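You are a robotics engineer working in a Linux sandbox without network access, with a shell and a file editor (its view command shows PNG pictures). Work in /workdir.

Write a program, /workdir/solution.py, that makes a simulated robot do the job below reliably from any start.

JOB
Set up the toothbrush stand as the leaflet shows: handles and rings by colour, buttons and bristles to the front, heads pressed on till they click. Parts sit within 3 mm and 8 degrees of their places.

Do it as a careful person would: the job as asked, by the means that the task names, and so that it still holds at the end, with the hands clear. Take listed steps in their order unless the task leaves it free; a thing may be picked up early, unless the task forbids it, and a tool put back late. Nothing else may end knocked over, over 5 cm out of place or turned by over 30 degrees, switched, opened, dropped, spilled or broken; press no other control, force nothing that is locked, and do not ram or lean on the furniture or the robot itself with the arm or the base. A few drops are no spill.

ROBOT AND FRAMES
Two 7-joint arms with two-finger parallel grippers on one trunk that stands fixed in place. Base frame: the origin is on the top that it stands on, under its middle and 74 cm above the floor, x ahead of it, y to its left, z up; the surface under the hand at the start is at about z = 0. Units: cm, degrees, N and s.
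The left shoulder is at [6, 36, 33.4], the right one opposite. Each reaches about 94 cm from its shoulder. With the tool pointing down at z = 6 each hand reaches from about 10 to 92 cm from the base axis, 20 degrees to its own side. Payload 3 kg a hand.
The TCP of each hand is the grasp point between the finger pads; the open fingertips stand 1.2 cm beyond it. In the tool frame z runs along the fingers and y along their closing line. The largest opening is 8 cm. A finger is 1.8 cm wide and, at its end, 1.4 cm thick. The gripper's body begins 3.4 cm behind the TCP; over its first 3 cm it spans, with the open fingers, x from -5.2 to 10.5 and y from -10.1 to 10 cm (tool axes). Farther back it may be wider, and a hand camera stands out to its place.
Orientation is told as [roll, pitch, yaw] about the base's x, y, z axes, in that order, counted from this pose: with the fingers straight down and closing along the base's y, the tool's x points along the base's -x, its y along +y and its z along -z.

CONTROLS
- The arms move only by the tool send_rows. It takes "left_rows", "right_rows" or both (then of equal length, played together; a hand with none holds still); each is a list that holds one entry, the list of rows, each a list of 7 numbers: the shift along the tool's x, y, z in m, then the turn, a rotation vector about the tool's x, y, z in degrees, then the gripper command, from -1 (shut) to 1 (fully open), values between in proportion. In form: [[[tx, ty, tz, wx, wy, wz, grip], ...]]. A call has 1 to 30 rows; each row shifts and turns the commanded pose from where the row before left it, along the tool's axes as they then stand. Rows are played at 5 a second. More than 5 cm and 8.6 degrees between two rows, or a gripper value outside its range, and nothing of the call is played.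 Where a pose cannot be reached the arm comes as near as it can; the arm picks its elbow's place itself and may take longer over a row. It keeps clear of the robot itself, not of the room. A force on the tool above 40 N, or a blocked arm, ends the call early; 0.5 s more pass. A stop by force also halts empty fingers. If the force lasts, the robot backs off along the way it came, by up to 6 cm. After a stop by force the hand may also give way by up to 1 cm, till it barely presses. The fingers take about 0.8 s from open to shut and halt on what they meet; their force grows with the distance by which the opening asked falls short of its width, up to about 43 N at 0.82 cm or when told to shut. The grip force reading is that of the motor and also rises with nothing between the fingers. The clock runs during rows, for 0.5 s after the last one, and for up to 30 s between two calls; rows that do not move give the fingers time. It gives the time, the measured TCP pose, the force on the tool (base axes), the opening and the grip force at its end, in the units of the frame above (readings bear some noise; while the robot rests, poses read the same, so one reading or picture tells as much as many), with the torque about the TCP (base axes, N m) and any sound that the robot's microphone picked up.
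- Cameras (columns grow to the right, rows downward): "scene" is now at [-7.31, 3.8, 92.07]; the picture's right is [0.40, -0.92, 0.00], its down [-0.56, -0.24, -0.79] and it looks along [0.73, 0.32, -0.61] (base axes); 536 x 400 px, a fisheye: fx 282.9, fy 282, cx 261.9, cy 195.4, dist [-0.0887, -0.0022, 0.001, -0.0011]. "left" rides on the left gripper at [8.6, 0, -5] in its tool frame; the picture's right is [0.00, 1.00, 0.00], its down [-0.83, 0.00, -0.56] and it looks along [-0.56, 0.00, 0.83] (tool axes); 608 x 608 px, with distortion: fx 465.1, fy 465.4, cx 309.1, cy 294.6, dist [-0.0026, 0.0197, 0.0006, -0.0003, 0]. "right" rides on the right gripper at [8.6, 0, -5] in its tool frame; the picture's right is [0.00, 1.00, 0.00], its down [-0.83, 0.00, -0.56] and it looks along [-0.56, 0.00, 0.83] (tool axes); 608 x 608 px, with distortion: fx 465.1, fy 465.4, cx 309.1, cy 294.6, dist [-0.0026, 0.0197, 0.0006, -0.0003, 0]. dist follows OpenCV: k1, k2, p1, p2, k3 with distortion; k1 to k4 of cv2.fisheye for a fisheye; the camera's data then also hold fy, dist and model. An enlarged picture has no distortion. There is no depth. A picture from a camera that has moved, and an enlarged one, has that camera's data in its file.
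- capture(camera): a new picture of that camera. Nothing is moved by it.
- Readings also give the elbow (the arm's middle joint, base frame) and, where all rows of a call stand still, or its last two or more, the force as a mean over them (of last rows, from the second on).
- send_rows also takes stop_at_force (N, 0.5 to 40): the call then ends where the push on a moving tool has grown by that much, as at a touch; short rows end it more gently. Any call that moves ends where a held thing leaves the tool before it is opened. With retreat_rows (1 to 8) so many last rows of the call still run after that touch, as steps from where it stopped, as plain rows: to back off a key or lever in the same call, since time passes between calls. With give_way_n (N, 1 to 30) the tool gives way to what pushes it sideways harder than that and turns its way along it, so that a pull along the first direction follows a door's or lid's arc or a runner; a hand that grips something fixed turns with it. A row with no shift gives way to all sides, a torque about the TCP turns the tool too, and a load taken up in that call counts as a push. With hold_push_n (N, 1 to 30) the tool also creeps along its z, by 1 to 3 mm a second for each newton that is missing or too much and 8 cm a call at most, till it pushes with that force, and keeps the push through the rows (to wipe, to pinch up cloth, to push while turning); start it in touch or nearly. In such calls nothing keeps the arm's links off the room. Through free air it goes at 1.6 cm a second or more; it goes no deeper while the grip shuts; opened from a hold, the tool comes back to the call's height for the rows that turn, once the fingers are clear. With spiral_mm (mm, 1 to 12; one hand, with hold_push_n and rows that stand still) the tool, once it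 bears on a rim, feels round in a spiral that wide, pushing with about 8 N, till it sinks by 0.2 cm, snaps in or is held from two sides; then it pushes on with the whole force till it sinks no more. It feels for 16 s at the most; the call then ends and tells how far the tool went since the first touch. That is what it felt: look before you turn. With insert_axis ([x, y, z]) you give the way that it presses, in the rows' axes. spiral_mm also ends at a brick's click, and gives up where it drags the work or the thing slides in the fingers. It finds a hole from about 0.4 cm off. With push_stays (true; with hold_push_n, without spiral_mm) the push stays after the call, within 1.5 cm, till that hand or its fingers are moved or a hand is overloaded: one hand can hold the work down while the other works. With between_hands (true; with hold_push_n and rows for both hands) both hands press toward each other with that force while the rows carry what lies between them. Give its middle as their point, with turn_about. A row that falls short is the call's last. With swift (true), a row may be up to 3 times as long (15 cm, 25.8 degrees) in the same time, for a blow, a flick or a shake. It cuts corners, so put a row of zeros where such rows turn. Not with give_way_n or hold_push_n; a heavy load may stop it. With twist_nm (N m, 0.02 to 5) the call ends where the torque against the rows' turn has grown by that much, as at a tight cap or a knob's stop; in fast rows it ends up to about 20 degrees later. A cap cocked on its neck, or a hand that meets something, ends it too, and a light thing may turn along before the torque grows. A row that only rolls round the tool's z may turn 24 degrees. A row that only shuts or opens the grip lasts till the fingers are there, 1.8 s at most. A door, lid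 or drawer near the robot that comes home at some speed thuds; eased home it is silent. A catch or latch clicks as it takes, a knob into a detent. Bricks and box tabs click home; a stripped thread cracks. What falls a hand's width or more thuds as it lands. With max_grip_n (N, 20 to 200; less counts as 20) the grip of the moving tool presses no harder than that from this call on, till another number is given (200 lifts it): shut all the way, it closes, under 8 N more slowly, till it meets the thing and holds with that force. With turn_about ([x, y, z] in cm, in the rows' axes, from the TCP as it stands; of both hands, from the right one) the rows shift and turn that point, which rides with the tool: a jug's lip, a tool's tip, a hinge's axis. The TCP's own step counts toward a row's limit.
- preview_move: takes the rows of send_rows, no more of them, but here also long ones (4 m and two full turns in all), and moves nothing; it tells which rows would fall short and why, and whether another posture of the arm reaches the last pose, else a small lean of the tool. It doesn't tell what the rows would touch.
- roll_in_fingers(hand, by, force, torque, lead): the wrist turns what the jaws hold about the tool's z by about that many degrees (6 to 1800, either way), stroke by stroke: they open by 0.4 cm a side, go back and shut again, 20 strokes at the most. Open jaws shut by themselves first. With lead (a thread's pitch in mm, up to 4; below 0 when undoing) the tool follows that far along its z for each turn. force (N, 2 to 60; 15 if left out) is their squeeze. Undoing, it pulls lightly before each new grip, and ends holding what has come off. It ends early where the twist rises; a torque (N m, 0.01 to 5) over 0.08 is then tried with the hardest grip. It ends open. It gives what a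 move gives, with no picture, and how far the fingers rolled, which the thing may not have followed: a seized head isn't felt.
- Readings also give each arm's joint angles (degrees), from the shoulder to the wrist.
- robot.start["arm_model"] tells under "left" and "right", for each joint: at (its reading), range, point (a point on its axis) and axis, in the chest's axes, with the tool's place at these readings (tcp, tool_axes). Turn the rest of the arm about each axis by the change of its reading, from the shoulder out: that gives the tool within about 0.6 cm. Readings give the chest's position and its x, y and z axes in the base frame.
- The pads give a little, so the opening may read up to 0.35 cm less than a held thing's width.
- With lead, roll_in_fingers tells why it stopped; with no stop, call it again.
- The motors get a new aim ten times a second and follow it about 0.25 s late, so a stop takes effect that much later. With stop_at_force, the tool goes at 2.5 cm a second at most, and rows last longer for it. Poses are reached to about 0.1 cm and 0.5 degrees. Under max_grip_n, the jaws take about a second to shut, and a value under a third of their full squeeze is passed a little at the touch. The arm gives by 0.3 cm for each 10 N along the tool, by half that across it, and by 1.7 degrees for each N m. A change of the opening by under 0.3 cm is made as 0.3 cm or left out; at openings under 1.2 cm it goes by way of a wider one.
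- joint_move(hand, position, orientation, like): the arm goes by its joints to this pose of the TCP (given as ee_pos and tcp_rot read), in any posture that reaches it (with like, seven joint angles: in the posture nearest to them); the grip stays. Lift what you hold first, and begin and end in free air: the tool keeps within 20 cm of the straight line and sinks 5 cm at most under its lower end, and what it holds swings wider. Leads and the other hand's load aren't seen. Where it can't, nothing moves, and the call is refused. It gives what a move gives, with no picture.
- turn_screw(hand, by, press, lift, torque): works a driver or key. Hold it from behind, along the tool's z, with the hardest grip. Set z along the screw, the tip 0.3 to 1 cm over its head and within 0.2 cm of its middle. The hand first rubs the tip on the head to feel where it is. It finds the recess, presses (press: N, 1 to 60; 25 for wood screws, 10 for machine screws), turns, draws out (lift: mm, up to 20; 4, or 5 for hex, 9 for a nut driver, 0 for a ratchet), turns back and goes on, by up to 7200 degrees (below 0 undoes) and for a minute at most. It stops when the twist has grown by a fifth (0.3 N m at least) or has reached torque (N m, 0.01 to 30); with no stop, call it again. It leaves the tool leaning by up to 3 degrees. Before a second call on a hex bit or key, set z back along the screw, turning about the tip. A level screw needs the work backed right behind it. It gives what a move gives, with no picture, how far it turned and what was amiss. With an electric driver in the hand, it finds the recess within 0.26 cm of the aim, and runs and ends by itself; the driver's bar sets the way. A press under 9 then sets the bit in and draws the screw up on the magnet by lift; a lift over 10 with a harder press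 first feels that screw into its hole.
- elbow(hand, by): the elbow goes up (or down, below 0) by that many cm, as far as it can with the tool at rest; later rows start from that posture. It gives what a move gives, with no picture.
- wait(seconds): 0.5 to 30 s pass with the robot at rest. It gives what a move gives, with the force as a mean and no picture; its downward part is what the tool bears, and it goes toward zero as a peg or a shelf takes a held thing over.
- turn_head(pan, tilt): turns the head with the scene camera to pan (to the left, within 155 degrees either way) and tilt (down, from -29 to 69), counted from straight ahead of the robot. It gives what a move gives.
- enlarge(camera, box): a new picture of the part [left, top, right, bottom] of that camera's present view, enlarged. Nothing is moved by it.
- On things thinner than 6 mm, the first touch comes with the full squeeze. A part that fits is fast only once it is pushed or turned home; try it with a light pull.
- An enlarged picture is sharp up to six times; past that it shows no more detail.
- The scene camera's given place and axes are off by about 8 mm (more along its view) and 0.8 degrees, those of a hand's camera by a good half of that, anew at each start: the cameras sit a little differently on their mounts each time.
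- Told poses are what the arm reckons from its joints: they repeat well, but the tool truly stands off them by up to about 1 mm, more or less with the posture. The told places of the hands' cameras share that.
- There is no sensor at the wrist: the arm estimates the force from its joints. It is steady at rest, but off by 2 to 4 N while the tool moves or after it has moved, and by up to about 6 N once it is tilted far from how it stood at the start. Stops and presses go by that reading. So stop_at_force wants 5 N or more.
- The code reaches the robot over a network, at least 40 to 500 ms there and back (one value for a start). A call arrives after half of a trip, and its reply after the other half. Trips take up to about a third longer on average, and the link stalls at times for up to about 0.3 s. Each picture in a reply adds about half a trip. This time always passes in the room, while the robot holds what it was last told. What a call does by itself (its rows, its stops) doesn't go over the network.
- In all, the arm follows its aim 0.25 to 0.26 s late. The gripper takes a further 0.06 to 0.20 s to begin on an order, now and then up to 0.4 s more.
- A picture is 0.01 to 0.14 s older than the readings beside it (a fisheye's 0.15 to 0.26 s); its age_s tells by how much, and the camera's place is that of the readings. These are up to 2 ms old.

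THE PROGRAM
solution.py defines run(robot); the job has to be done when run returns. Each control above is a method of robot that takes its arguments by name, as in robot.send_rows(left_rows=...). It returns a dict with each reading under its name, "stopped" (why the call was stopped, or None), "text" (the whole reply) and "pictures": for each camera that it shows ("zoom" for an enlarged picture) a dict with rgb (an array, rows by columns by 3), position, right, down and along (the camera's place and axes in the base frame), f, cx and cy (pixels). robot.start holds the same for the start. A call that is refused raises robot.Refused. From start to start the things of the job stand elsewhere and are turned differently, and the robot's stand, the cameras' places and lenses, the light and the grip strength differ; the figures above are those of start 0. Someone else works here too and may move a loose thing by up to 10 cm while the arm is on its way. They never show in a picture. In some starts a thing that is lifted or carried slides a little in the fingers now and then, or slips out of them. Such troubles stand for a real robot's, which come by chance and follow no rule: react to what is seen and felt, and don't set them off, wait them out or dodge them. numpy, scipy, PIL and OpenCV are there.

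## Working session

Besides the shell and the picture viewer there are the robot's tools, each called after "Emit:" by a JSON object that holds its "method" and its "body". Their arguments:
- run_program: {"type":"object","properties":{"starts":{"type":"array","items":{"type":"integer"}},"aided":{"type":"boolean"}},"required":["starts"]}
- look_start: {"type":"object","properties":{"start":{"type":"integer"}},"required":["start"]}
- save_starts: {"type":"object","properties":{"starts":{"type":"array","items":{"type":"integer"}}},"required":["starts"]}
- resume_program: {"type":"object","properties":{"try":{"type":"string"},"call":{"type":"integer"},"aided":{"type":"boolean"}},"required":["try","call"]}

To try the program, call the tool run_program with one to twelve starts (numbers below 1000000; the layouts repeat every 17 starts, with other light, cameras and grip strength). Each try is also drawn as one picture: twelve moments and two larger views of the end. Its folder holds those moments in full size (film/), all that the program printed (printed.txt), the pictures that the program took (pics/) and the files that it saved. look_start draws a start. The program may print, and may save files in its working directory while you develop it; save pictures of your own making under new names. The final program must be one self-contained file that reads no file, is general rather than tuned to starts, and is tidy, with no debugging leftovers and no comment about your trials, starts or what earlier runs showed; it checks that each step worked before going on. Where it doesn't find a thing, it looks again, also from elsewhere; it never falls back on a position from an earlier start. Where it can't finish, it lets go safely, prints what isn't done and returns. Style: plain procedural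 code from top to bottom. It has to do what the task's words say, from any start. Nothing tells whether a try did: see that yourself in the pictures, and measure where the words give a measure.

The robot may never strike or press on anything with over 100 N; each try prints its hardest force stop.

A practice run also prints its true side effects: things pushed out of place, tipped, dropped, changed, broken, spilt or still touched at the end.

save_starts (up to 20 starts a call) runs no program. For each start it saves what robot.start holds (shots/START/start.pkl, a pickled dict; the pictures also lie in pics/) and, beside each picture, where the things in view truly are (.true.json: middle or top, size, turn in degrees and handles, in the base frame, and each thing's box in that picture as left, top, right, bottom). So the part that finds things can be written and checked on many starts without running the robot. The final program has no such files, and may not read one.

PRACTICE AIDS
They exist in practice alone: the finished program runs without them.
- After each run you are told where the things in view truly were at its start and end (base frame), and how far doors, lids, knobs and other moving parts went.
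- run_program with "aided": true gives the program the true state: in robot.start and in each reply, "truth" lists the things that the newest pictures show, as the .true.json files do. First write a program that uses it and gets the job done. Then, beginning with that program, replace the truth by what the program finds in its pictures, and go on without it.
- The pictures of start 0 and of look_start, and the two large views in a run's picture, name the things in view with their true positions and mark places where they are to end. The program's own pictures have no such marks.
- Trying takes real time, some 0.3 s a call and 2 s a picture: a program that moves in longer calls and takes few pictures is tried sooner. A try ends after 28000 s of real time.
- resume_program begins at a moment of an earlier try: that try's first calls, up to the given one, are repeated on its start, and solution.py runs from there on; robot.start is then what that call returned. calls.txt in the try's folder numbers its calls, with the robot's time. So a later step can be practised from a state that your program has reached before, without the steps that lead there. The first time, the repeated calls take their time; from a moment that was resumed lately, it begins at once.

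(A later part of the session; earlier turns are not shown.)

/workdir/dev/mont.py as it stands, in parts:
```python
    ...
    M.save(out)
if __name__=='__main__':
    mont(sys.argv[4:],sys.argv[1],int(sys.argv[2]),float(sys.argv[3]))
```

View /workdir/view/a.png

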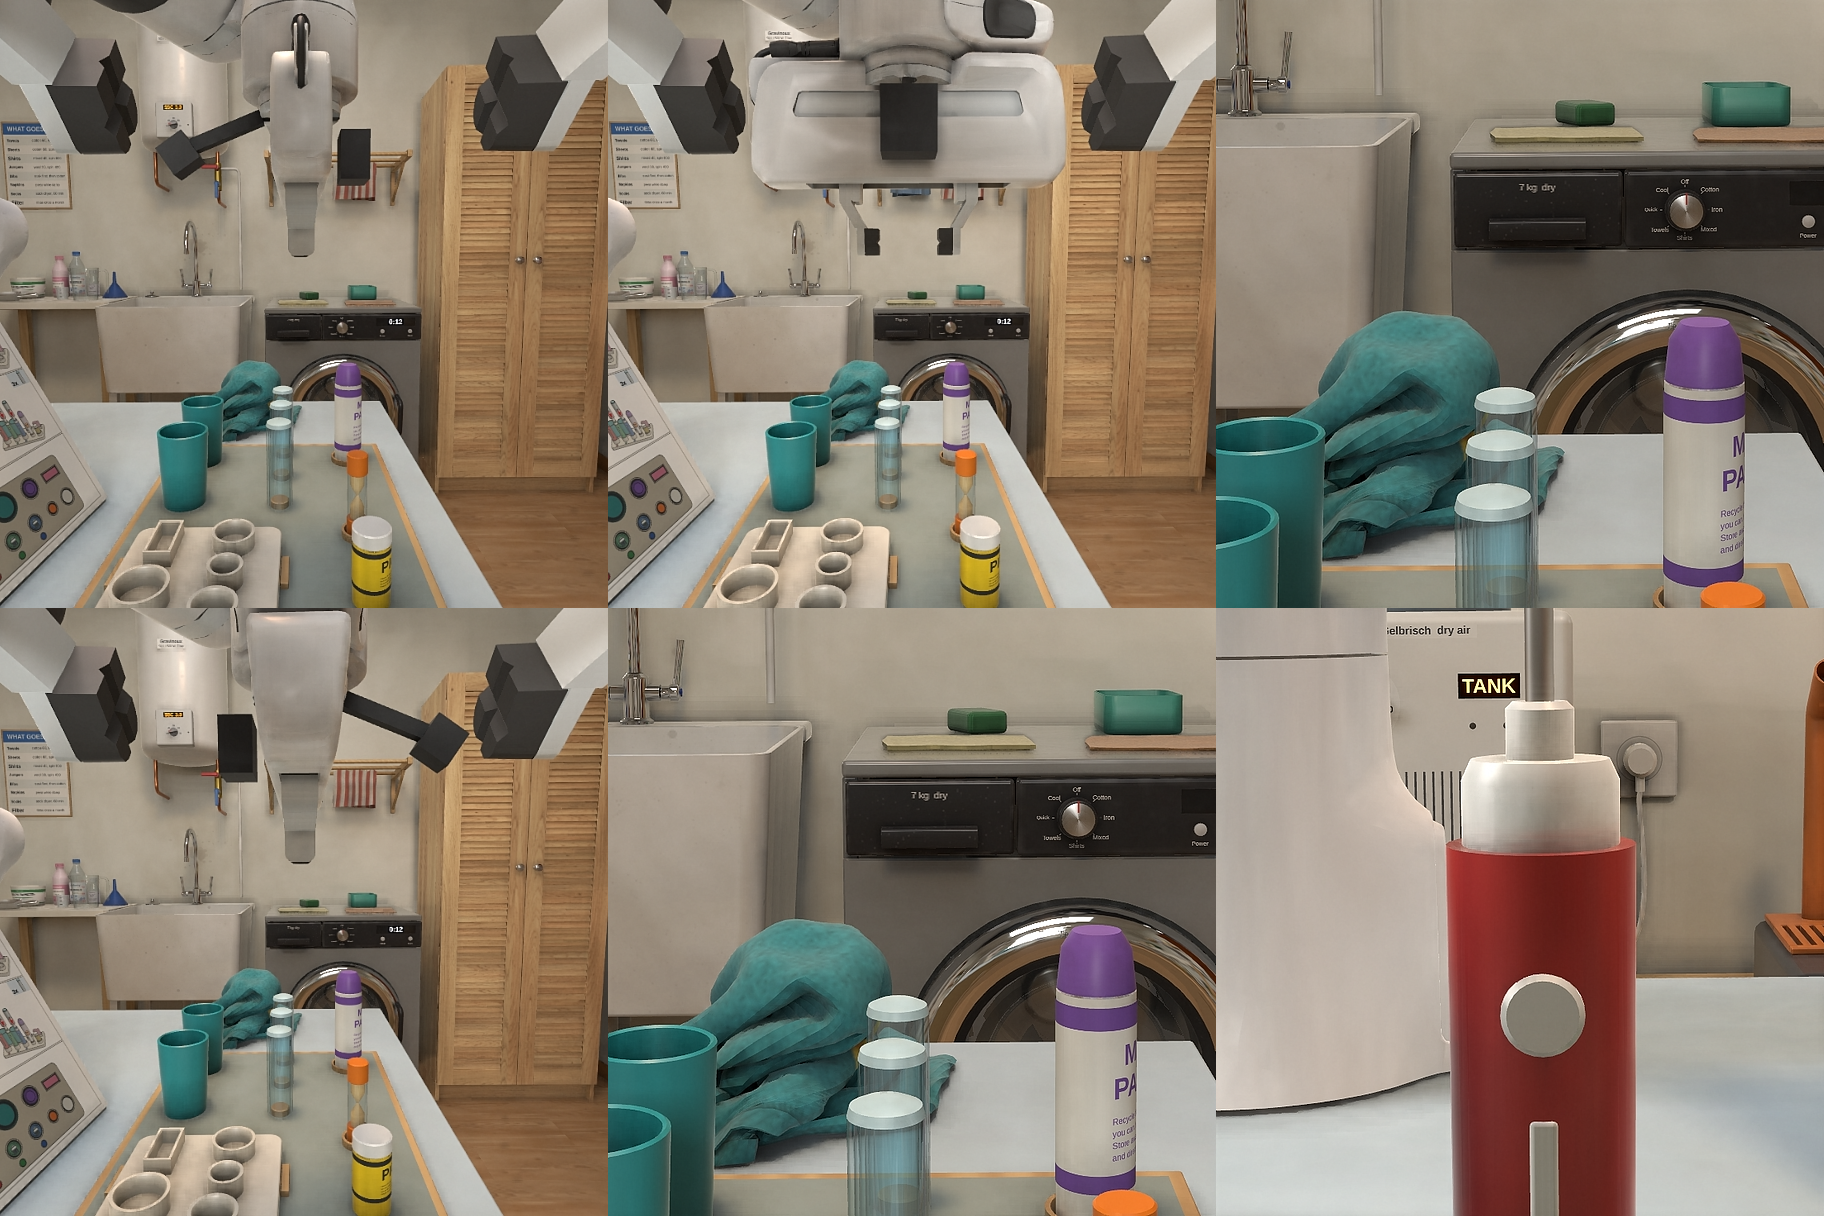

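```bash
cd /workdir; ls; ls dev runs; python3 - <<'E'
from PIL import Image
P='runs/006_start0/pics/'
a=Image.open(P+'007_right.png').rotate(180).crop((130,40,480,280)).resize((1050,720),Image.LANCZOS)
b=Image.open(P+'011_right.png').rotate(180).crop((200,30,480,270)).resize((840,720),Image.LANCZOS)
c=Image.open(P+'054_zoom.png').rotate(180); d=Image.open(P+'057_zoom.png').rotate(180); e=Image.open(P+'043_right.png').rotate(180)
M=Image.new('RGB',(1890,1328));M.paste(a,(0,0));M.paste(b,(1050,0));M.paste(c,(0,720));M.paste(d,(608,720));M.paste(e,(1216,720));M.resize((1512,1062)).save('view/a.png')
E
```

```text
dev
pics
runs
shots
solution.py
start0
view
dev:
base.py
m180.py
mont.py

runs:
002_start1
003_start0
004_start0
005_start0
006_start0
```

View /workdir/view/a.png

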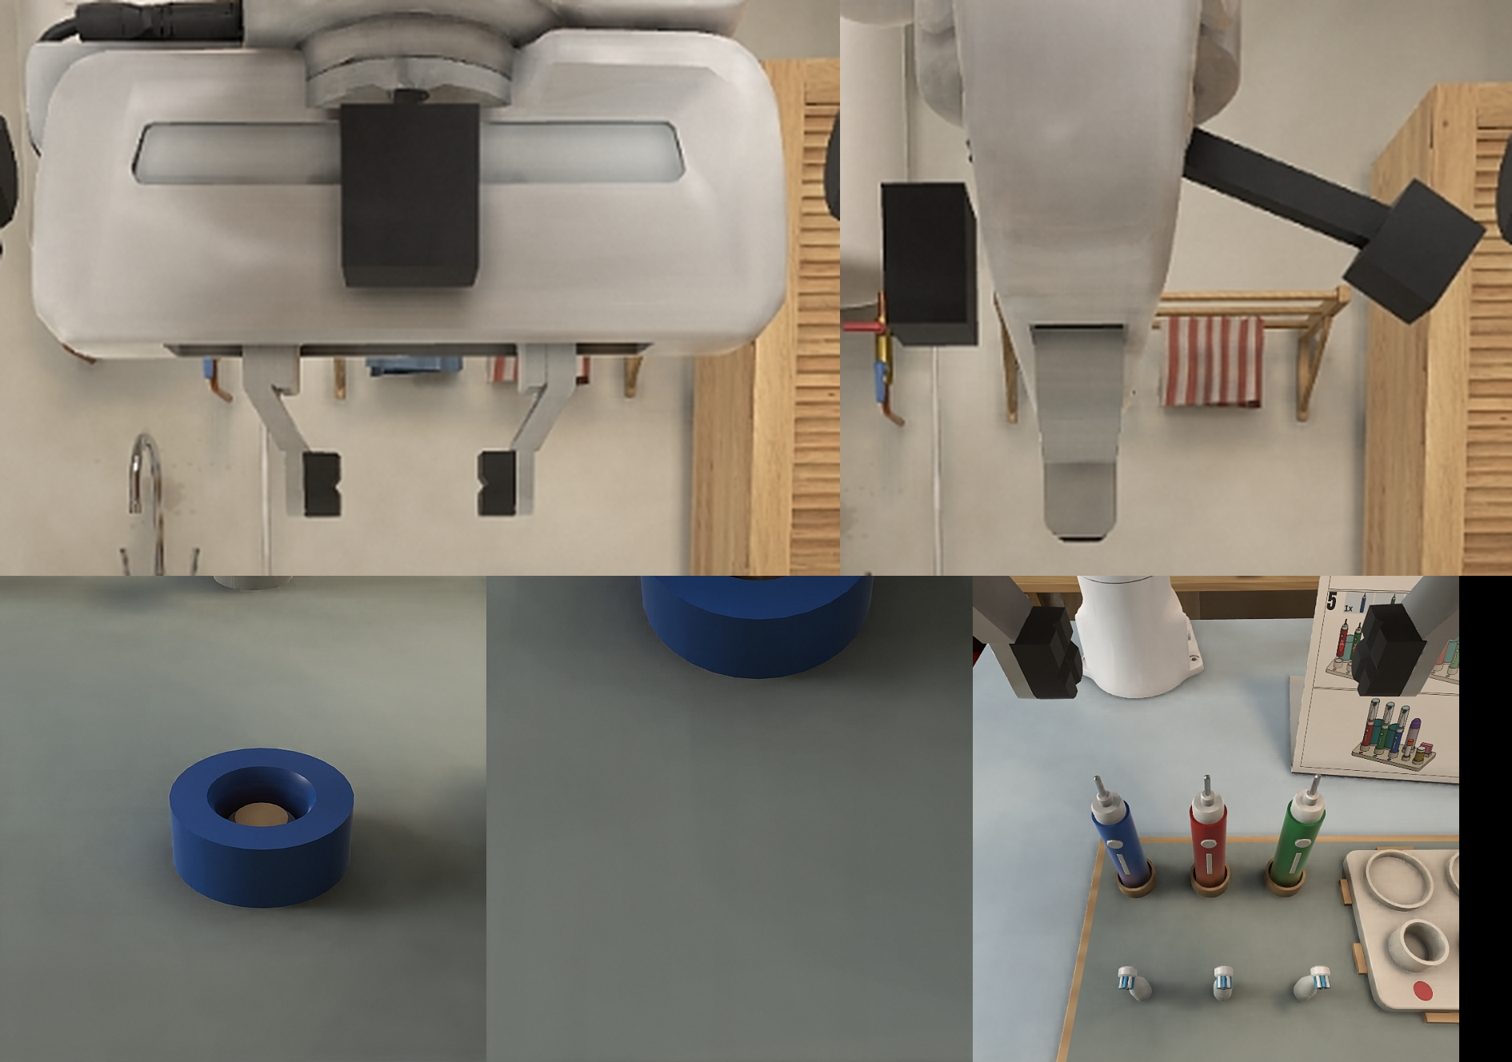

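```bash
cd /workdir; cat > dev/geo.py <<'E'
import numpy as np, cv2, json, glob
from scipy.spatial.transform import Rotation as Rot
from scipy.optimize import least_squares
def load(f):
    p=json.load(open(f[:-4]+'.json')); p['rgb']=cv2.imread(f)[:,:,::-1].copy()
    for k in ['position','right','down','along']: p[k]=np.array(p[k],float)
    return p
def cam(p,c=np.zeros(6)):
    A=np.stack([p['right'],p['down'],p['along']],1)
    return p['position']+A@c[:3], A@Rot.from_rotvec(c[3:],degrees=True).as_matrix()
def proj(p,X,c=np.zeros(6)):
    o,A=cam(p,c); Y=(np.atleast_2d(X)-o)@A
    x=Y[:,0]/Y[:,2];y=Y[:,1]/Y[:,2]
    if p.get('model')=='fisheye':
        k=p['dist'];r=np.hypot(x,y)+1e-9;t=np.arctan2(np.hypot(Y[:,0],Y[:,1]),Y[:,2]);td=t*(1+k[0]*t**2+k[1]*t**4+k[2]*t**6+k[3]*t**8)
        rr=np.hypot(Y[:,0],Y[:,1])+1e-9;x,y=Y[:,0]/rr*td,Y[:,1]/rr*td
    elif 'dist' in p:
        k1,k2,p1,p2,k3=p['dist'];r2=x*x+y*y;s=1+k1*r2+k2*r2**2+k3*r2**3
        x,y=x*s+2*p1*x*y+p2*(r2+2*x*x),y*s+p1*(r2+2*y*y)+2*p2*x*y
    return np.stack([p['f']*x+p['cx'],p.get('fy',p['f'])*y+p['cy']],1)
E
cat > dev/cal1.py <<'E'
import sys;sys.path.insert(0,'dev')
from geo import *
from scipy import ndimage as ni
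P=[load(f'runs/006_start0/pics/{n:03d}_right.png') for n in [17,20,22,24,27,29,32,34,36,39,41]]
D=np.array([[51.8,-8.6,2.3],[51.8,-3,2.3],[51.8,2.6,2.3]])
def dots(p):
    hsv=cv2.cvtColor(p['rgb'],cv2.COLOR_RGB2HSV).astype(float);H,S=hsv[...,0],hsv[...,1]
    out=[]
    for k,m in enumerate([((H<6)|(H>170)),(H>50)&(H<78),(H>100)&(H<120)]):
        l,n=ni.label(m&(S>100));u=proj(p,D[k])[0];best=None
        for i in range(1,n+1):
            yy,xx=np.nonzero(l==i)
            if len(yy)<60: continue
            d=np.hypot(xx.mean()-u[0],yy.mean()-u[1])
            if d<40 and (best is None or d<best[0]) and xx.min()>2 and yy.min()>2 and xx.max()<605: best=(d,i)
        if best:
            m=l==best[1];big=ni.binary_dilation(m,iterations=3);ring=ni.binary_dilation(big,iterations=1)&~big
            I=p['rgb'].astype(float);a=np.median(I[ni.binary_erosion(m,iterations=2)],0);b=np.median(I[ring],0)
            w=np.clip(((I-b)@(a-b))/((a-b)@(a-b)),0,1);w=np.clip((w-.2)/.6,0,1)*big;yy,xx=np.mgrid[:608,:608]
            out.append((k,(w*xx).sum()/w.sum(),(w*yy).sum()/w.sum(),w.sum()))
    return out
O=[dots(p) for p in P];print([len(o) for o in O])
def res(v):
    return np.concatenate([proj(p,v[6:].reshape(3,3)[k],v[:6])[0]-(x,y) for p,o in zip(P,O) for k,x,y,a in o])
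s=least_squares(res,np.r_[np.zeros(6),D.ravel()]);print(np.round(s.x,3));r=res(s.x).reshape(-1,2);print(np.round(r,1).tolist(),r.std())
print(np.sqrt(np.diag(np.linalg.inv(s.jac.T@s.jac))).round(3)*r.std())
E
python3 dev/cal1.py
```

```text
[2, 2, 1, 3, 2, 1, 3, 3, 2, 3, 2]
[ 0.161 -0.497 -0.762  0.248  0.125  0.334 51.843 -8.951  2.161 51.833
 -2.949  2.158 51.823  3.045  2.14 ]
[[0.3, -0.5], [0.5, -0.4], [0.1, 0.2], [-0.0, -0.2], [-0.2, -0.2], [-0.2, 0.4], [-0.2, 0.4], [-0.2, 0.2], [-0.7, -0.3], [-0.1, 0.1], [-0.1, 0.3], [-0.2, -0.1], [-0.4, -0.3], [-0.5, -0.4], [1.0, 0.1], [0.8, 0.2], [0.9, -0.1], [-0.6, 0.6], [-0.2, 0.4], [-0.0, 0.2], [0.1, 0.3], [0.3, 0.3], [-0.0, -0.4], [-0.1, -0.6]] 0.38579336960065974
[0.02006126 0.02430498 0.01890388 0.05053893 0.04938155 0.04127989
 0.00733007 0.00810166 0.02121864 0.00887325 0.00810166 0.01928967
 0.00810166 0.00810166 0.01928967]
```

```bash
cd /workdir; cat > dev/rect.py <<'E'
import sys;sys.path.insert(0,'dev')
from geo import *
CR0=np.array([0.161,-0.497,-0.762,0.248,0.125,0.334])
def rect(p,c,o,u,v,ur,vr,s,grid=1.0):
    # plane o + a*u + b*v ; a to the right, b upward
    a=np.arange(ur[0],ur[1],1/s);b=np.arange(vr[1],vr[0],-1/s);A,B=np.meshgrid(a,b)
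    X=np.array(o)+A[...,None]*np.array(u)+B[...,None]*np.array(v)
    q=proj(p,X.reshape(-1,3),c).reshape(*A.shape,2).astype(np.float32)
    im=cv2.remap(p['rgb'],q[...,0],q[...,1],cv2.INTER_CUBIC).copy()
    ov=im.copy()
    for t in np.arange(np.ceil(ur[0]/grid)*grid,ur[1],grid):
        x=int(round((t-ur[0])*s));cv2.line(ov,(x,0),(x,im.shape[0]),(255,255,0),1)
    for t in np.arange(np.ceil(vr[0]/grid)*grid,vr[1],grid):
        y=int(round((vr[1]-t)*s));cv2.line(ov,(0,y),(im.shape[1],y),(255,255,0),1)
    im=cv2.addWeighted(im,.7,ov,.3,0)
    for t in np.arange(np.ceil(ur[0]),ur[1],1): cv2.putText(im,'%g'%t,(int((t-ur[0])*s)+1,10),0,.35,(0,0,0),1)
    for t in np.arange(np.ceil(vr[0]),vr[1],1): cv2.putText(im,'%g'%t,(1,int((vr[1]-t)*s)-1),0,.35,(0,0,0),1)
    return im
def save(ims,f,axis=1):
    if axis==1:
        h=max(i.shape[0] for i in ims);ims=[np.pad(i,((0,h-i.shape[0]),(0,4),(0,0))) for i in ims]
    else:
        w=max(i.shape[1] for i in ims);ims=[np.pad(i,((0,4),(0,w-i.shape[1]),(0,0))) for i in ims]
    cv2.imwrite(f,np.concatenate(ims,axis)[:,:,::-1])
if __name__=='__main__':
    p=load('runs/006_start0/pics/029_right.png')
    save([rect(p,CR0,[46.1,2,z],[0,1,0],[-1,0,0],(-16,16),(-8,8),40) for z in (3.0,4.7)],'view/a.png',0)
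E
python3 dev/rect.py
```

```text
(no output)
```

View /workdir/view/a.png

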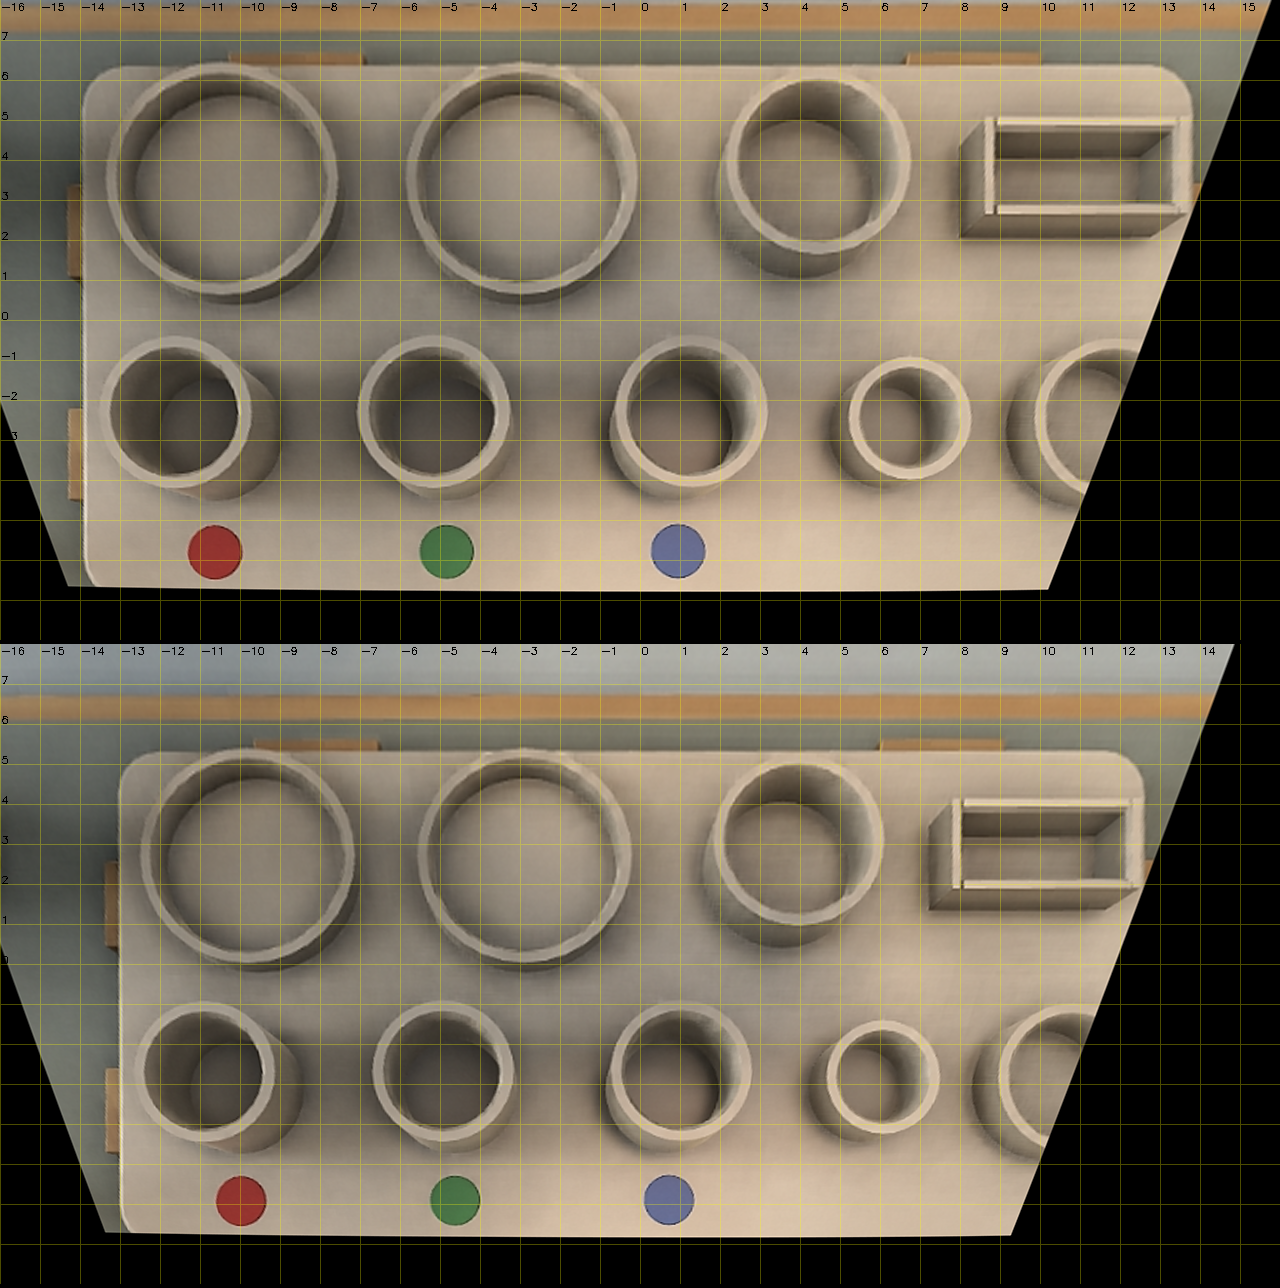

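```bash
cd /workdir; cat > dev/meas.py <<'E'
import sys;sys.path.insert(0,'dev')
from rect import *
from scipy import ndimage as ni
P=[load(f'runs/006_start0/pics/{n:03d}_right.png') for n in [17,20,22,24,27,29,32,34,36,39,41]]
def edges(p,u,n,w):
    if 'f32' not in p: p['f32']=cv2.GaussianBlur(p['rgb'].astype(np.float32),(0,0),.7)
    t=np.arange(-w-1,w+1.01,.5);q=(u[:,None]+t[None,:,None]*n[:,None]).astype(np.float32)
    I=cv2.remap(p['f32'],q[...,0],q[...,1],cv2.INTER_CUBIC)
    g=np.linalg.norm(I[:,2:]-I[:,:-2],axis=2);t=t[1:-1]
    k=np.argmax(g[:,1:-1]*np.exp(-.5*(t[1:-1]/w)**2),1)+1;i=np.arange(len(u));a,b,c=g[i,k-1],g[i,k],g[i,k+1]
    ok=(b>=a)&(b>=c)&(b>4)&(u>4).all(1)&(u<603).all(1)
    return t[k]+.25*(a-c)/np.minimum(a-2*b+c,-1e-3),ok
def fit(model,v,P,c,ws=(3,2,1.5,1.5)):
    v=np.array(v,float)
    for w in ws:
        M=[]
        for p in P:
            X,T=model(v);u=proj(p,X,c);t=proj(p,X+.01*T,c)-u;n=np.stack([-t[:,1],t[:,0]],1);n/=np.linalg.norm(n,axis=1)[:,None]
            d,ok=edges(p,u,n,w);M.append((p,ok,n[ok],(u+d[:,None]*n)[ok]))
        f=lambda v:np.concatenate([((proj(p,model(v)[0][ok],c)-q)*n).sum(1) for p,ok,n,q in M if ok.any()])
        s=least_squares(f,v,loss='cauchy',f_scale=.5);v=s.x
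    return v,np.median(abs(f(v))),len(f(v))
a=np.linspace(0,2*np.pi,60,endpoint=False);C=np.stack([np.cos(a),np.sin(a),0*a],1);T=np.stack([-np.sin(a),np.cos(a),0*a],1)
O=np.array([46.1,2,0])
def ring(v): return np.r_[O+v[:3]+v[3]*C,O+v[:3]+v[4]*C],np.r_[T,T]
if __name__=='__main__':
  for nm,v in dict(cup1=[-3.5,-10.5,3.1,2.6,2.9],cup2=[-3.5,-3,3.1,2.6,2.9],pump=[-3.5,4.2,3.9,1.95,2.25],red=[2.7,-11,4.7,1.45,1.75],green=[2.7,-5,4.7,1.45,1.75],blue=[2.7,1,4.7,1.45,1.75],timer=[2.7,6.4,3.9,1.2,1.5],pot=[2.7,11.5,3.5,1.75,2.05]).items():
    r=fit(ring,v,P,CR0);print(nm,np.round(r[0],3),r[1:])
  for y in (-11,-5,1):
    r=fit(lambda v:(O+v[:3]+v[3]*C,T),[5.7,y,2.15,.7],P,CR0);print('dot',np.round(r[0],3),r[1:])
  def box(v,hx,hy):
    s=np.linspace(-.8,.8,15);X=[];Tt=[]
    for g in (-1,1):
        X+=[np.stack([g*hx+0*s,s*hy,0*s],1),np.stack([s*hx,g*hy+0*s,0*s],1)];Tt+=[np.tile([0,1,0],(15,1)),np.tile([1,0,0],(15,1))]
    return O+v[:3]+np.concatenate(X),np.concatenate(Tt)
  def box2(v):
    A,B=box(v,v[3],v[4]),box(v,v[5],v[6]);return np.r_[A[0],B[0]],np.r_[A[1],B[1]]
  r=fit(box2,[-3.5,10.7,3.7,.95,2.25,1.2,2.5],P,CR0);print('floss',np.round(r[0],3),r[1:])
  p=load('runs/006_start0/pics/048_right.png');q=load('runs/005_start0/pics/038_right.png');r=load('runs/005_start0/pics/040_right.png')
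  save([rect(p,CR0,[41.6,-25.5,.9],[0,1,0],[0,0,1],(-2,2),(-1,16),60,.5),rect(q,CR0,[41.6,-25.5,.9],[0,1,0],[0,0,1],(-2,2),(-1,16),60,.5),rect(r,CR0,[51.6,-24.5,.9],[0,1,0],[0,0,1],(-1.5,1.5),(-1,7.5),120,.5),rect(load('runs/006_start0/pics/049_zoom.png'),CR0,[41.6,-25.5,.9],[0,1,0],[0,0,1],(-2,2),(7,15.5),120,.5)],'view/a.png')
E
python3 dev/meas.py
```

```text
cup1 [ -3.577 -10.485   2.949   2.631   2.897] (np.float64(0.14377569942510238), 610)
cup2 [-3.579 -2.984  2.944  2.634  2.899] (np.float64(0.1796362417061579), 811)
pump [-3.602  4.229  3.731  1.96   2.231] (np.float64(0.14304406048456955), 842)
red [  2.637 -10.967   4.552   1.505   1.771] (np.float64(0.20224753051435782), 680)
green [ 2.63  -4.968  4.546  1.505  1.77 ] (np.float64(0.2072378101379034), 948)
blue [2.618 1.035 4.539 1.505 1.771] (np.float64(0.18159979460580977), 993)
timer [2.608 6.442 3.74  1.213 1.481] (np.float64(0.13965332807337866), 770)
pot [ 2.6   11.532  3.554  1.71   1.981] (np.float64(0.15983582192894324), 566)
dot [  5.741 -10.948   2.188   0.701] (np.float64(0.17034353312370004), 409)
dot [ 5.731 -4.955  2.165  0.704] (np.float64(0.2234525896231086), 508)
dot [5.722 1.046 2.157 0.702] (np.float64(0.17434409905502252), 535)
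floss [-3.609 10.835  3.539  0.969  2.263  1.186  2.487] (np.float64(0.13785049253179688), 585)
```

View /workdir/view/a.png

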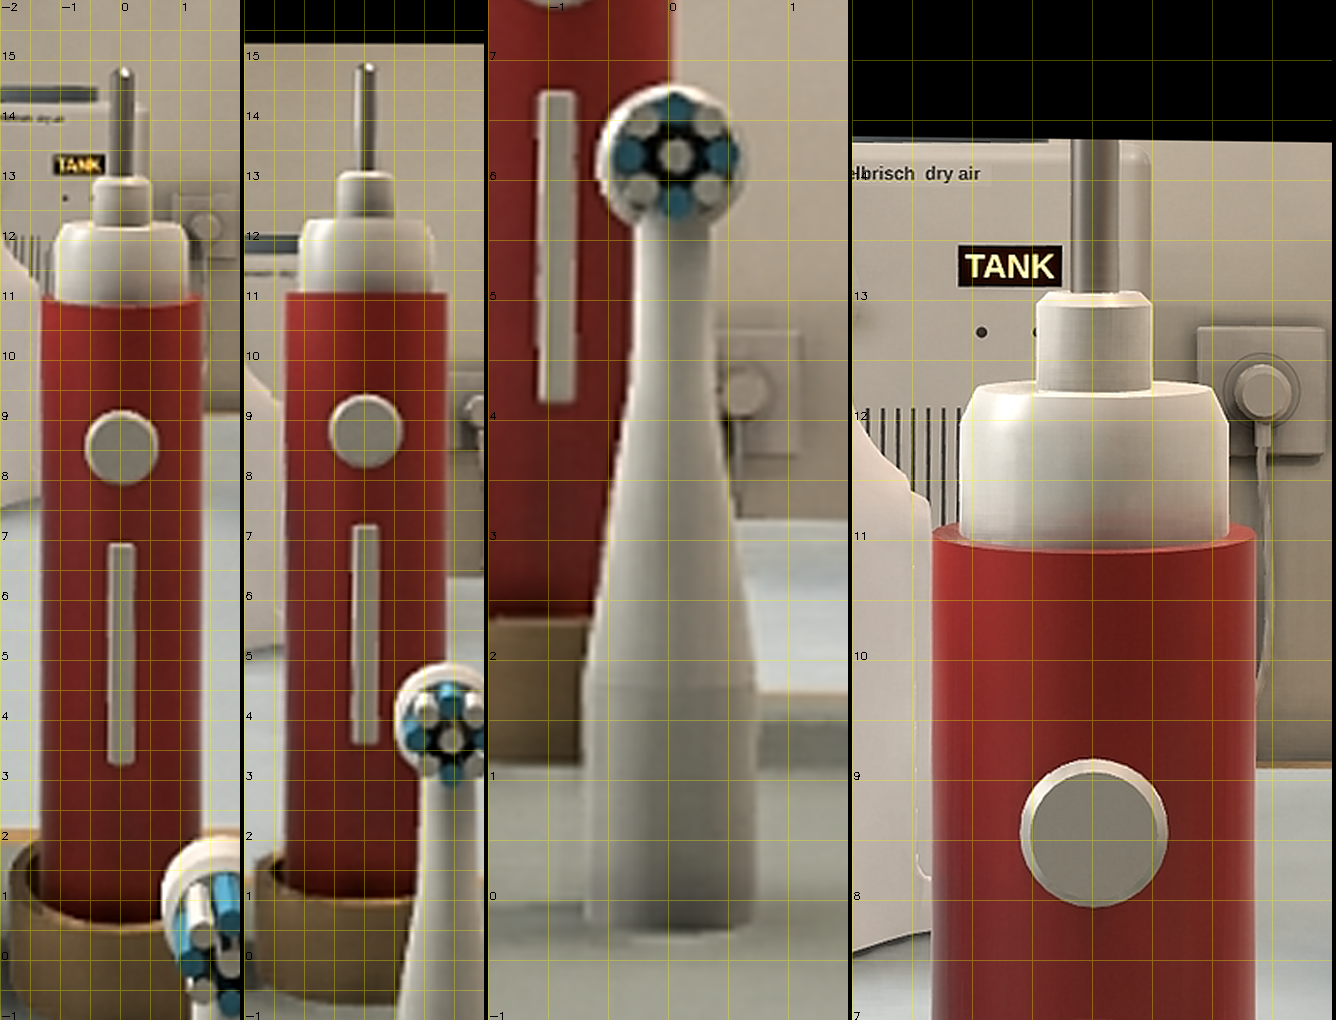

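```bash
cd /workdir; grep -n "go left" runs/006_start0/printed.txt | cut -c1-120; python3 - <<'E'
import sys;sys.path.insert(0,'dev')
from rect import *
L=lambda n:load(f'runs/006_start0/pics/{n:03d}_right.png')
save([rect(L(11),CR0,[55,5,30],[1,0,0],[0,0,1],(-7,13),(-2,14),40),rect(L(7),CR0,[55,5,30],[1,0,0],[0,0,1],(-12,12),(-2,14),40)],'view/a.png')
E
cat > dev/base.py <<'E'
import numpy as np, cv2, json, pickle
from scipy.spatial.transform import Rotation as Rot
R0=np.diag([-1.,1.,-1.])
def rot(rpy): return Rot.from_euler('xyz',rpy,degrees=True).as_matrix()@R0
def pose(r,h): return np.array(r[h+'_ee_pos'],float), rot(r[h+'_tcp_rot'])
def rows_to(p,R,p2,R2,g,step=4.0,turn=8.0,nmin=1):
    rv=Rot.from_matrix(R.T@R2).as_rotvec(degrees=True)
    n=max(nmin,int(np.ceil(max(np.linalg.norm(p2-p)/step,np.linalg.norm(rv)/turn))))
    out=[];Rc=R.copy();dR=Rot.from_rotvec(rv/n,degrees=True).as_matrix()
    for i in range(n):
        out.append([*(Rc.T@(p2-p)/n/100).tolist(),*(rv/n).tolist(),g]);Rc=Rc@dR
    return out
class S: last=None; cmd={}; g={'left':1,'right':1}; robot=None; quiet=False
def init(robot):
    S.last=robot.start;S.robot=robot
    for h in ('left','right'):
        S.cmd[h]=pose(S.last,h);S.g[h]=float(np.clip(S.last[h+'_grip_width']/4-1,-1,1))
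def show(h,tag):
    r=S.last;p,R=pose(r,h);c,C=S.cmd[h]
    print(tag,h[0],np.round(c,2).tolist(),'err',np.round(p-c,2).tolist(),np.round(Rot.from_matrix(R@C.T).as_rotvec(degrees=True),1).tolist(),'F',r[h+'_force'],'w',r[h+'_grip_width'],r[h+'_grasp_force'],'j',np.round(r[h+'_joint angles']).astype(int).tolist(),r['stopped'] or '',r['clock'],[l for l in r['text'].split('\n') if 'sound' in l or 'heard' in l] or '')
def go(h,p2,rpy=None,w=None,step=4.0,turn=8.0,hold=0,tag='go',**kw):
    p,R=S.cmd[h];R2=R if rpy is None else rot(rpy)
    if w is not None: S.g[h]=w/4-1
    p2=p if p2 is None else np.array(p2,float)
    rows=rows_to(p,R,p2,R2,S.g[h],step,turn)+[[0]*6+[S.g[h]]]*hold
    S.cmd[h]=(p2,R2)
    for i in range(0,len(rows),30):
        S.last=S.robot.send_rows(**{h+'_rows':[rows[i:i+30]]},**kw)
        if S.last['stopped']: break
    if not S.quiet or S.last['stopped'] or tag!='go': show(h,tag)
    if S.last['stopped']: S.cmd[h]=pose(S.last,h)
    return S.last
E
cat dev/base.py > solution.py; cat >> solution.py <<'E'
def run(robot):
    init(robot)
    def chk(h):
        S.last=robot.wait(seconds=0.5);show(h,'wait')
        p=robot.capture(camera=h)['pictures'][h];x,R=pose(S.last,h)
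        print('   cam in tool',np.round(R.T@(p['position']-x),3),np.round(R.T@p['along'],4),np.round(R.T@p['right'],4),p['position'])
    h='right'
    go(h,[55,-20,25],[0,0,90]);chk(h)
    go(h,[55,-20,25],[0,0,180]);chk(h)
    for d in ([.03,0,0],[.06,0,0],[.06,.05,0],[.06,.05,-.05],[.2,.05,-.05]):
        go(h,np.array([55,-20,25])+d);chk(h)
    go(h,[48,-5,20],[0,-30,180]);chk(h);chk(h)
    p,R=S.cmd[h]
    r=robot.preview_move(right_rows=[rows_to(p,R,p,rot([0,0,-100]),1,step=50,turn=30)]);print(r)
    r=robot.preview_move(right_rows=[rows_to(p,R,np.array([70,40,10]),R,1,step=20,turn=30)]);print(r)
    r=robot.preview_move(right_rows=[rows_to(p,R,np.array([50,0,10]),R,1,step=20,turn=30)]);print(r)
    r=robot.turn_head(pan=0,tilt=55);print(r.keys(),r['pictures'].keys())
E
```

```text
1:go left [55, 10, 30] [0, 0, 0] -> [55.04, 10.07, 30.0] [0.0, 0.0, 0.0] [0.0, 0.6, -1.7] 7.99 [18.5, 3.1, 9.5, 119.7, -
4:go left [55, 5, 30] [0, 0, -90] -> [55.0, 4.91, 29.98] [-0.1, 0.2, -89.8] [0.2, 1.3, -1.4] 4.0 [17.7, 7.6, 15.3, 114.1
5:go left [55, 5, 30] [0, 0, -180] -> [54.97, 5.03, 29.99] [0.2, 0.0, 179.4] [0.0, 0.7, -2.4] 5.99 [12.2, 7.5, 20.7, 114
6:go left [55, 40, 35] [0, 0, -90] -> [54.81, 40.0, 34.98] [0.2, -0.2, -89.5] [-0.9, -0.8, -0.9] 7.99 [-7.7, -10.7, 2.8,
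```

Emit:
{"method": "run_program", "body": {"starts": [0]}}

```text
start 0: the program ran to its end; ended at 30 s after 30 calls; force stops 0; side effects: none; picture: runs/007_start0/film.png
truly, at the start (base frame, cm): toothbrush handle middle [41.6, -25.5, 8.4], turned 90.0 degrees; marker ring middle [60.1, -18.0, 1.3], turned 90.0 degrees; travel cover middle [52.6, 23.0, 5.9], turned 90.0 degrees; toothbrush handle middle [41.6, -18.5, 8.4], turned 90.0 degrees; marker ring middle [60.1, -31.0, 1.3], turned 90.0 degrees; travel cover middle [52.6, 29.8, 5.9], turned 90.0 degrees; toothbrush handle middle [41.6, -32.5, 8.4], turned 90.0 degrees; marker ring middle [60.1, -24.5, 1.3], turned 90.0 degrees; travel cover middle [52.6, 36.6, 5.9], turned 90.0 degrees; rinsing cup middle [41.6, 24.0, 5.2], turned 90.0 degrees; rinsing cup middle [41.6, 35.0, 5.2], turned 90.0 degrees; toothpaste pump middle [61.6, 35.0, 7.7], turned 90.0 degrees; sand timer middle [60.6, 17.0, 5.2], turned 90.0 degrees; dental pick pot middle [60.6, 8.0, 4.1], turned 90.0 degrees; floss case middle [60.6, -3.0, 3.2], turned 90.0 degrees; brush head middle [51.7, -31.0, 4.4], turned 90.0 degrees
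truly, at the end (base frame, cm): toothbrush handle middle [41.6, -25.5, 8.4], turned 90.0 degrees; travel cover middle [52.6, 23.0, 5.9], turned 90.0 degrees; toothbrush handle middle [41.6, -18.5, 8.4], turned 90.0 degrees; travel cover middle [52.6, 29.8, 5.9], turned 90.0 degrees; toothbrush handle middle [41.6, -32.5, 8.4], turned 90.0 degrees; travel cover middle [52.6, 36.6, 5.9], turned 90.0 degrees; rinsing cup middle [41.6, 24.0, 5.2], turned 90.0 degrees; rinsing cup middle [41.6, 35.0, 5.2], turned 90.0 degrees; toothpaste pump middle [61.6, 35.0, 7.7], turned 90.0 degrees; sand timer middle [60.6, 17.0, 5.2], turned 90.0 degrees; dental pick pot middle [60.6, 8.0, 4.1], turned 90.0 degrees; floss case middle [60.6, -3.0, 3.2], turned 90.0 degrees; toothbrush stand middle [46.1, 2.0, 2.8], turned 90.0 degrees; toothbrush board middle [51.6, 2.0, 1.3], turned 90.0 degrees; toothbrush leaflet middle [20.1, 6.0, 13.3], turned 84.0 degrees
am in tool [ 8.616 -0.044 -4.935] [-0.5626  0.0024  0.8268] [ 0.0014  1.     -0.0018] [ 63.61 -19.98  29.94]
go r [55.06, -19.95, 24.95] err [-0.04, -0.05, 0.01] [0.1, -0.3, -0.1] F [2.1, -1.3, 0.2] w 7.99 0.1 j [12, 0, 6, 131, 0, 48, -162]  17.7 
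wait r [55.06, -19.95, 24.95] err [-0.04, -0.06, 0.01] [0.1, -0.3, -0.1] F [2.2, -1.2, 0.3] w 7.99 0.0 j [12, 0, 6, 131, 0, 48, -162]  19.0 
   cam in tool [ 8.616 -0.054 -4.935] [-0.5626  0.0023  0.8268] [ 0.0013  1.     -0.0018] [ 63.61 -19.98  29.94]
go r [55.2, -19.95, 24.95] err [-0.01, 0.01, 0.0] [0.1, -0.3, -0.1] F [0.2, -1.4, 0.3] w 7.99 0.0 j [12, 1, 6, 131, 0, 48, -162]  20.2 
wait r [55.2, -19.95, 24.95] err [-0.01, 0.01, 0.01] [0.1, -0.3, -0.1] F [0.3, -1.6, 0.3] w 7.99 0.0 j [12, 1, 6, 131, 0, 48, -162]  21.4 
   cam in tool [ 8.606 -0.054 -4.975] [-0.5626  0.0023  0.8267] [ 0.0012  1.     -0.0019] [ 63.77 -19.91  29.98]
go r [48.0, -5.0, 20.0] err [0.04, -0.04, -0.08] [-0.0, -0.1, -0.2] F [1.3, -2.3, -0.1] w 7.99 0.1 j [18, 20, 14, 111, 11, 76, -153]  24.3 
wait r [48.0, -5.0, 20.0] err [0.04, -0.03, -0.08] [-0.1, -0.1, -0.2] F [1.1, -2.5, -0.1] w 7.99 0.0 j [18, 20, 14, 111, 11, 76, -153]  25.5 
   cam in tool [ 8.66  -0.066 -4.98 ] [-0.5617  0.0011  0.8272] [ 4.e-04  1.e+00 -1.e-03] [58.03 -4.99 19.92]
wait r [48.0, -5.0, 20.0] err [0.04, -0.03, -0.08] [-0.1, -0.1, -0.2] F [1.2, -2.2, -0.1] w 7.99 0.1 j [18, 20, 14, 111, 11, 76, -153]  27.1 
   cam in tool [ 8.66  -0.066 -4.98 ] [-0.5617  0.0011  0.8273] [ 4.e-04  1.e+00 -1.e-03] [58.03 -4.99 19.92]
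{'stopped': None, 'text': 'every row is in reach', 'every row is in reach': '', 'pictures': {}}
{'stopped': None, 'text': 'right hand would fall short: row 1, 2, 3 (row 1: the arm would meet the other arm; short by 3.2 cm and 0.0 degrees; no clear posture reaches the last pose from here)', 'right hand would fall short': 'row 1, 2, 3 (row 1: the arm would meet the other arm; short by 3.2 cm and 0.0 degrees; no clear posture reaches the last pose from here)', 'pictures': {}}
{'stopped': None, 'text': 'every row is in reach', 'every row is in reach': '', 'pictures': {}}
dict_keys(['stopped', 'text', 'clock', 'left_ee_pos', 'left_tcp_rot', 'left_force', 'left_moment', 'left_grip_width', 'left_grasp_force', 'left_joint angles', 'left_elbow', 'right_ee_pos', 'right_tcp_rot', 'right_force', 'right_moment', 'right_grip_width', 'right_grasp_force', 'right_joint angles', 'right_elbow', 'chest position', 'chest axes', 'head pan, tilt', 'pictures']) dict_keys([])
```

View /workdir/view/a.png

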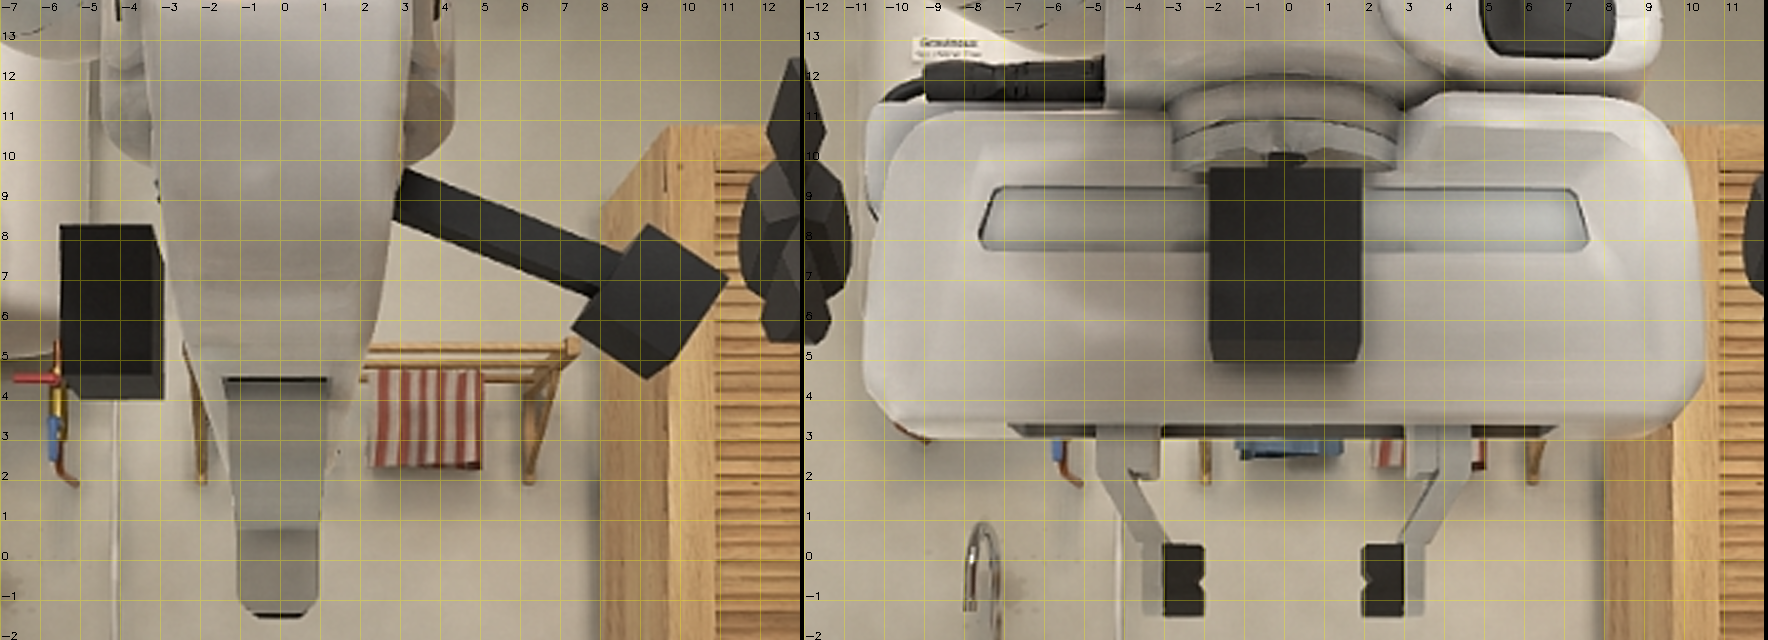

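```bash
cd /workdir; head -24 runs/007_start0/printed.txt | cut -c1-190
```

```text
go r [55.0, -20.0, 25.0] err [0.01, 0.03, -0.05] [-0.1, -0.3, 0.1] F [-0.2, -2.2, -0.3] w 7.99 0.1 j [12, 0, 6, 131, 0, 48, -72]  3.1 
wait r [55.0, -20.0, 25.0] err [0.01, 0.0, -0.04] [-0.1, -0.3, -0.2] F [0.4, -2.4, -0.8] w 7.99 0.0 j [12, 0, 6, 131, 0, 48, -72]  4.3 
   cam in tool [ 8.589e+00  4.000e-03 -4.935e+00] [-5.620e-01  1.000e-04  8.271e-01] [1.1e-03 1.0e+00 7.0e-04] [ 54.95 -28.58  29.91]
go r [55.0, -20.0, 25.0] err [0.02, 0.0, -0.04] [0.1, -0.3, 0.2] F [2.4, -1.4, 0.1] w 7.99 0.0 j [12, 0, 6, 131, 0, 48, -162]  7.8 
wait r [55.0, -20.0, 25.0] err [0.02, -0.01, -0.04] [0.1, -0.3, -0.1] F [2.1, -1.3, 0.1] w 7.99 0.1 j [12, 0, 6, 131, 0, 48, -162]  9.0 
   cam in tool [ 8.616 -0.054 -4.935] [-0.5626  0.0023  0.8268] [ 0.0013  1.     -0.0018] [ 63.61 -19.98  29.94]
go r [55.03, -20.0, 25.0] err [-0.01, -0.01, -0.04] [0.1, -0.3, -0.1] F [2.3, -1.5, 0.1] w 7.99 0.1 j [12, 0, 6, 131, 0, 48, -162]  10.2 
wait r [55.03, -20.0, 25.0] err [-0.01, 0.0, -0.04] [0.1, -0.3, -0.1] F [2.5, -1.3, 0.2] w 7.99 0.0 j [12, 0, 6, 131, 0, 48, -162]  11.5 
   cam in tool [ 8.616 -0.044 -4.945] [-0.5626  0.0024  0.8268] [ 0.0013  1.     -0.0018] [ 63.61 -19.98  29.95]
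go r [55.06, -20.0, 25.0] err [-0.04, -0.01, -0.04] [0.1, -0.3, -0.1] F [2.4, -1.5, 0.2] w 7.99 0.0 j [12, 0, 6, 131, 0, 48, -162]  12.7 
wait r [55.06, -20.0, 25.0] err [-0.04, -0.01, -0.04] [0.1, -0.3, -0.1] F [2.5, -1.4, 0.5] w 7.99 0.1 j [12, 0, 6, 131, 0, 48, -162]  14.0 
   cam in tool [ 8.616 -0.054 -4.935] [-0.5626  0.0023  0.8268] [ 0.0013  1.     -0.0018] [ 63.61 -19.98  29.94]
go r [55.06, -19.95, 25.0] err [-0.04, -0.06, -0.04] [0.1, -0.3, -0.1] F [2.5, -1.4, 0.1] w 7.99 0.1 j [12, 0, 6, 131, 0, 48, -162]  15.2 
wait r [55.06, -19.95, 25.0] err [-0.04, -0.05, -0.04] [0.1, -0.3, -0.1] F [2.5, -1.3, 0.1] w 7.99 0.0 j [12, 0, 6, 131, 0, 48, -162]  16.5 
   cam in tool [ 8.616 -0.044 -4.935] [-0.5626  0.0024  0.8268] [ 0.0014  1.     -0.0018] [ 63.61 -19.98  29.94]
go r [55.06, -19.95, 24.95] err [-0.04, -0.05, 0.01] [0.1, -0.3, -0.1] F [2.1, -1.3, 0.2] w 7.99 0.1 j [12, 0, 6, 131, 0, 48, -162]  17.7 
wait r [55.06, -19.95, 24.95] err [-0.04, -0.06, 0.01] [0.1, -0.3, -0.1] F [2.2, -1.2, 0.3] w 7.99 0.0 j [12, 0, 6, 131, 0, 48, -162]  19.0 
   cam in tool [ 8.616 -0.054 -4.935] [-0.5626  0.0023  0.8268] [ 0.0013  1.     -0.0018] [ 63.61 -19.98  29.94]
go r [55.2, -19.95, 24.95] err [-0.01, 0.01, 0.0] [0.1, -0.3, -0.1] F [0.2, -1.4, 0.3] w 7.99 0.0 j [12, 1, 6, 131, 0, 48, -162]  20.2 
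wait r [55.2, -19.95, 24.95] err [-0.01, 0.01, 0.01] [0.1, -0.3, -0.1] F [0.3, -1.6, 0.3] w 7.99 0.0 j [12, 1, 6, 131, 0, 48, -162]  21.4 
   cam in tool [ 8.606 -0.054 -4.975] [-0.5626  0.0023  0.8267] [ 0.0012  1.     -0.0019] [ 63.77 -19.91  29.98]
go r [48.0, -5.0, 20.0] err [0.04, -0.04, -0.08] [-0.0, -0.1, -0.2] F [1.3, -2.3, -0.1] w 7.99 0.1 j [18, 20, 14, 111, 11, 76, -153]  24.3 
wait r [48.0, -5.0, 20.0] err [0.04, -0.03, -0.08] [-0.1, -0.1, -0.2] F [1.1, -2.5, -0.1] w 7.99 0.0 j [18, 20, 14, 111, 11, 76, -153]  25.5 
   cam in tool [ 8.66  -0.066 -4.98 ] [-0.5617  0.0011  0.8272] [ 4.e-04  1.e+00 -1.e-03] [58.03 -4.99 19.92]
```

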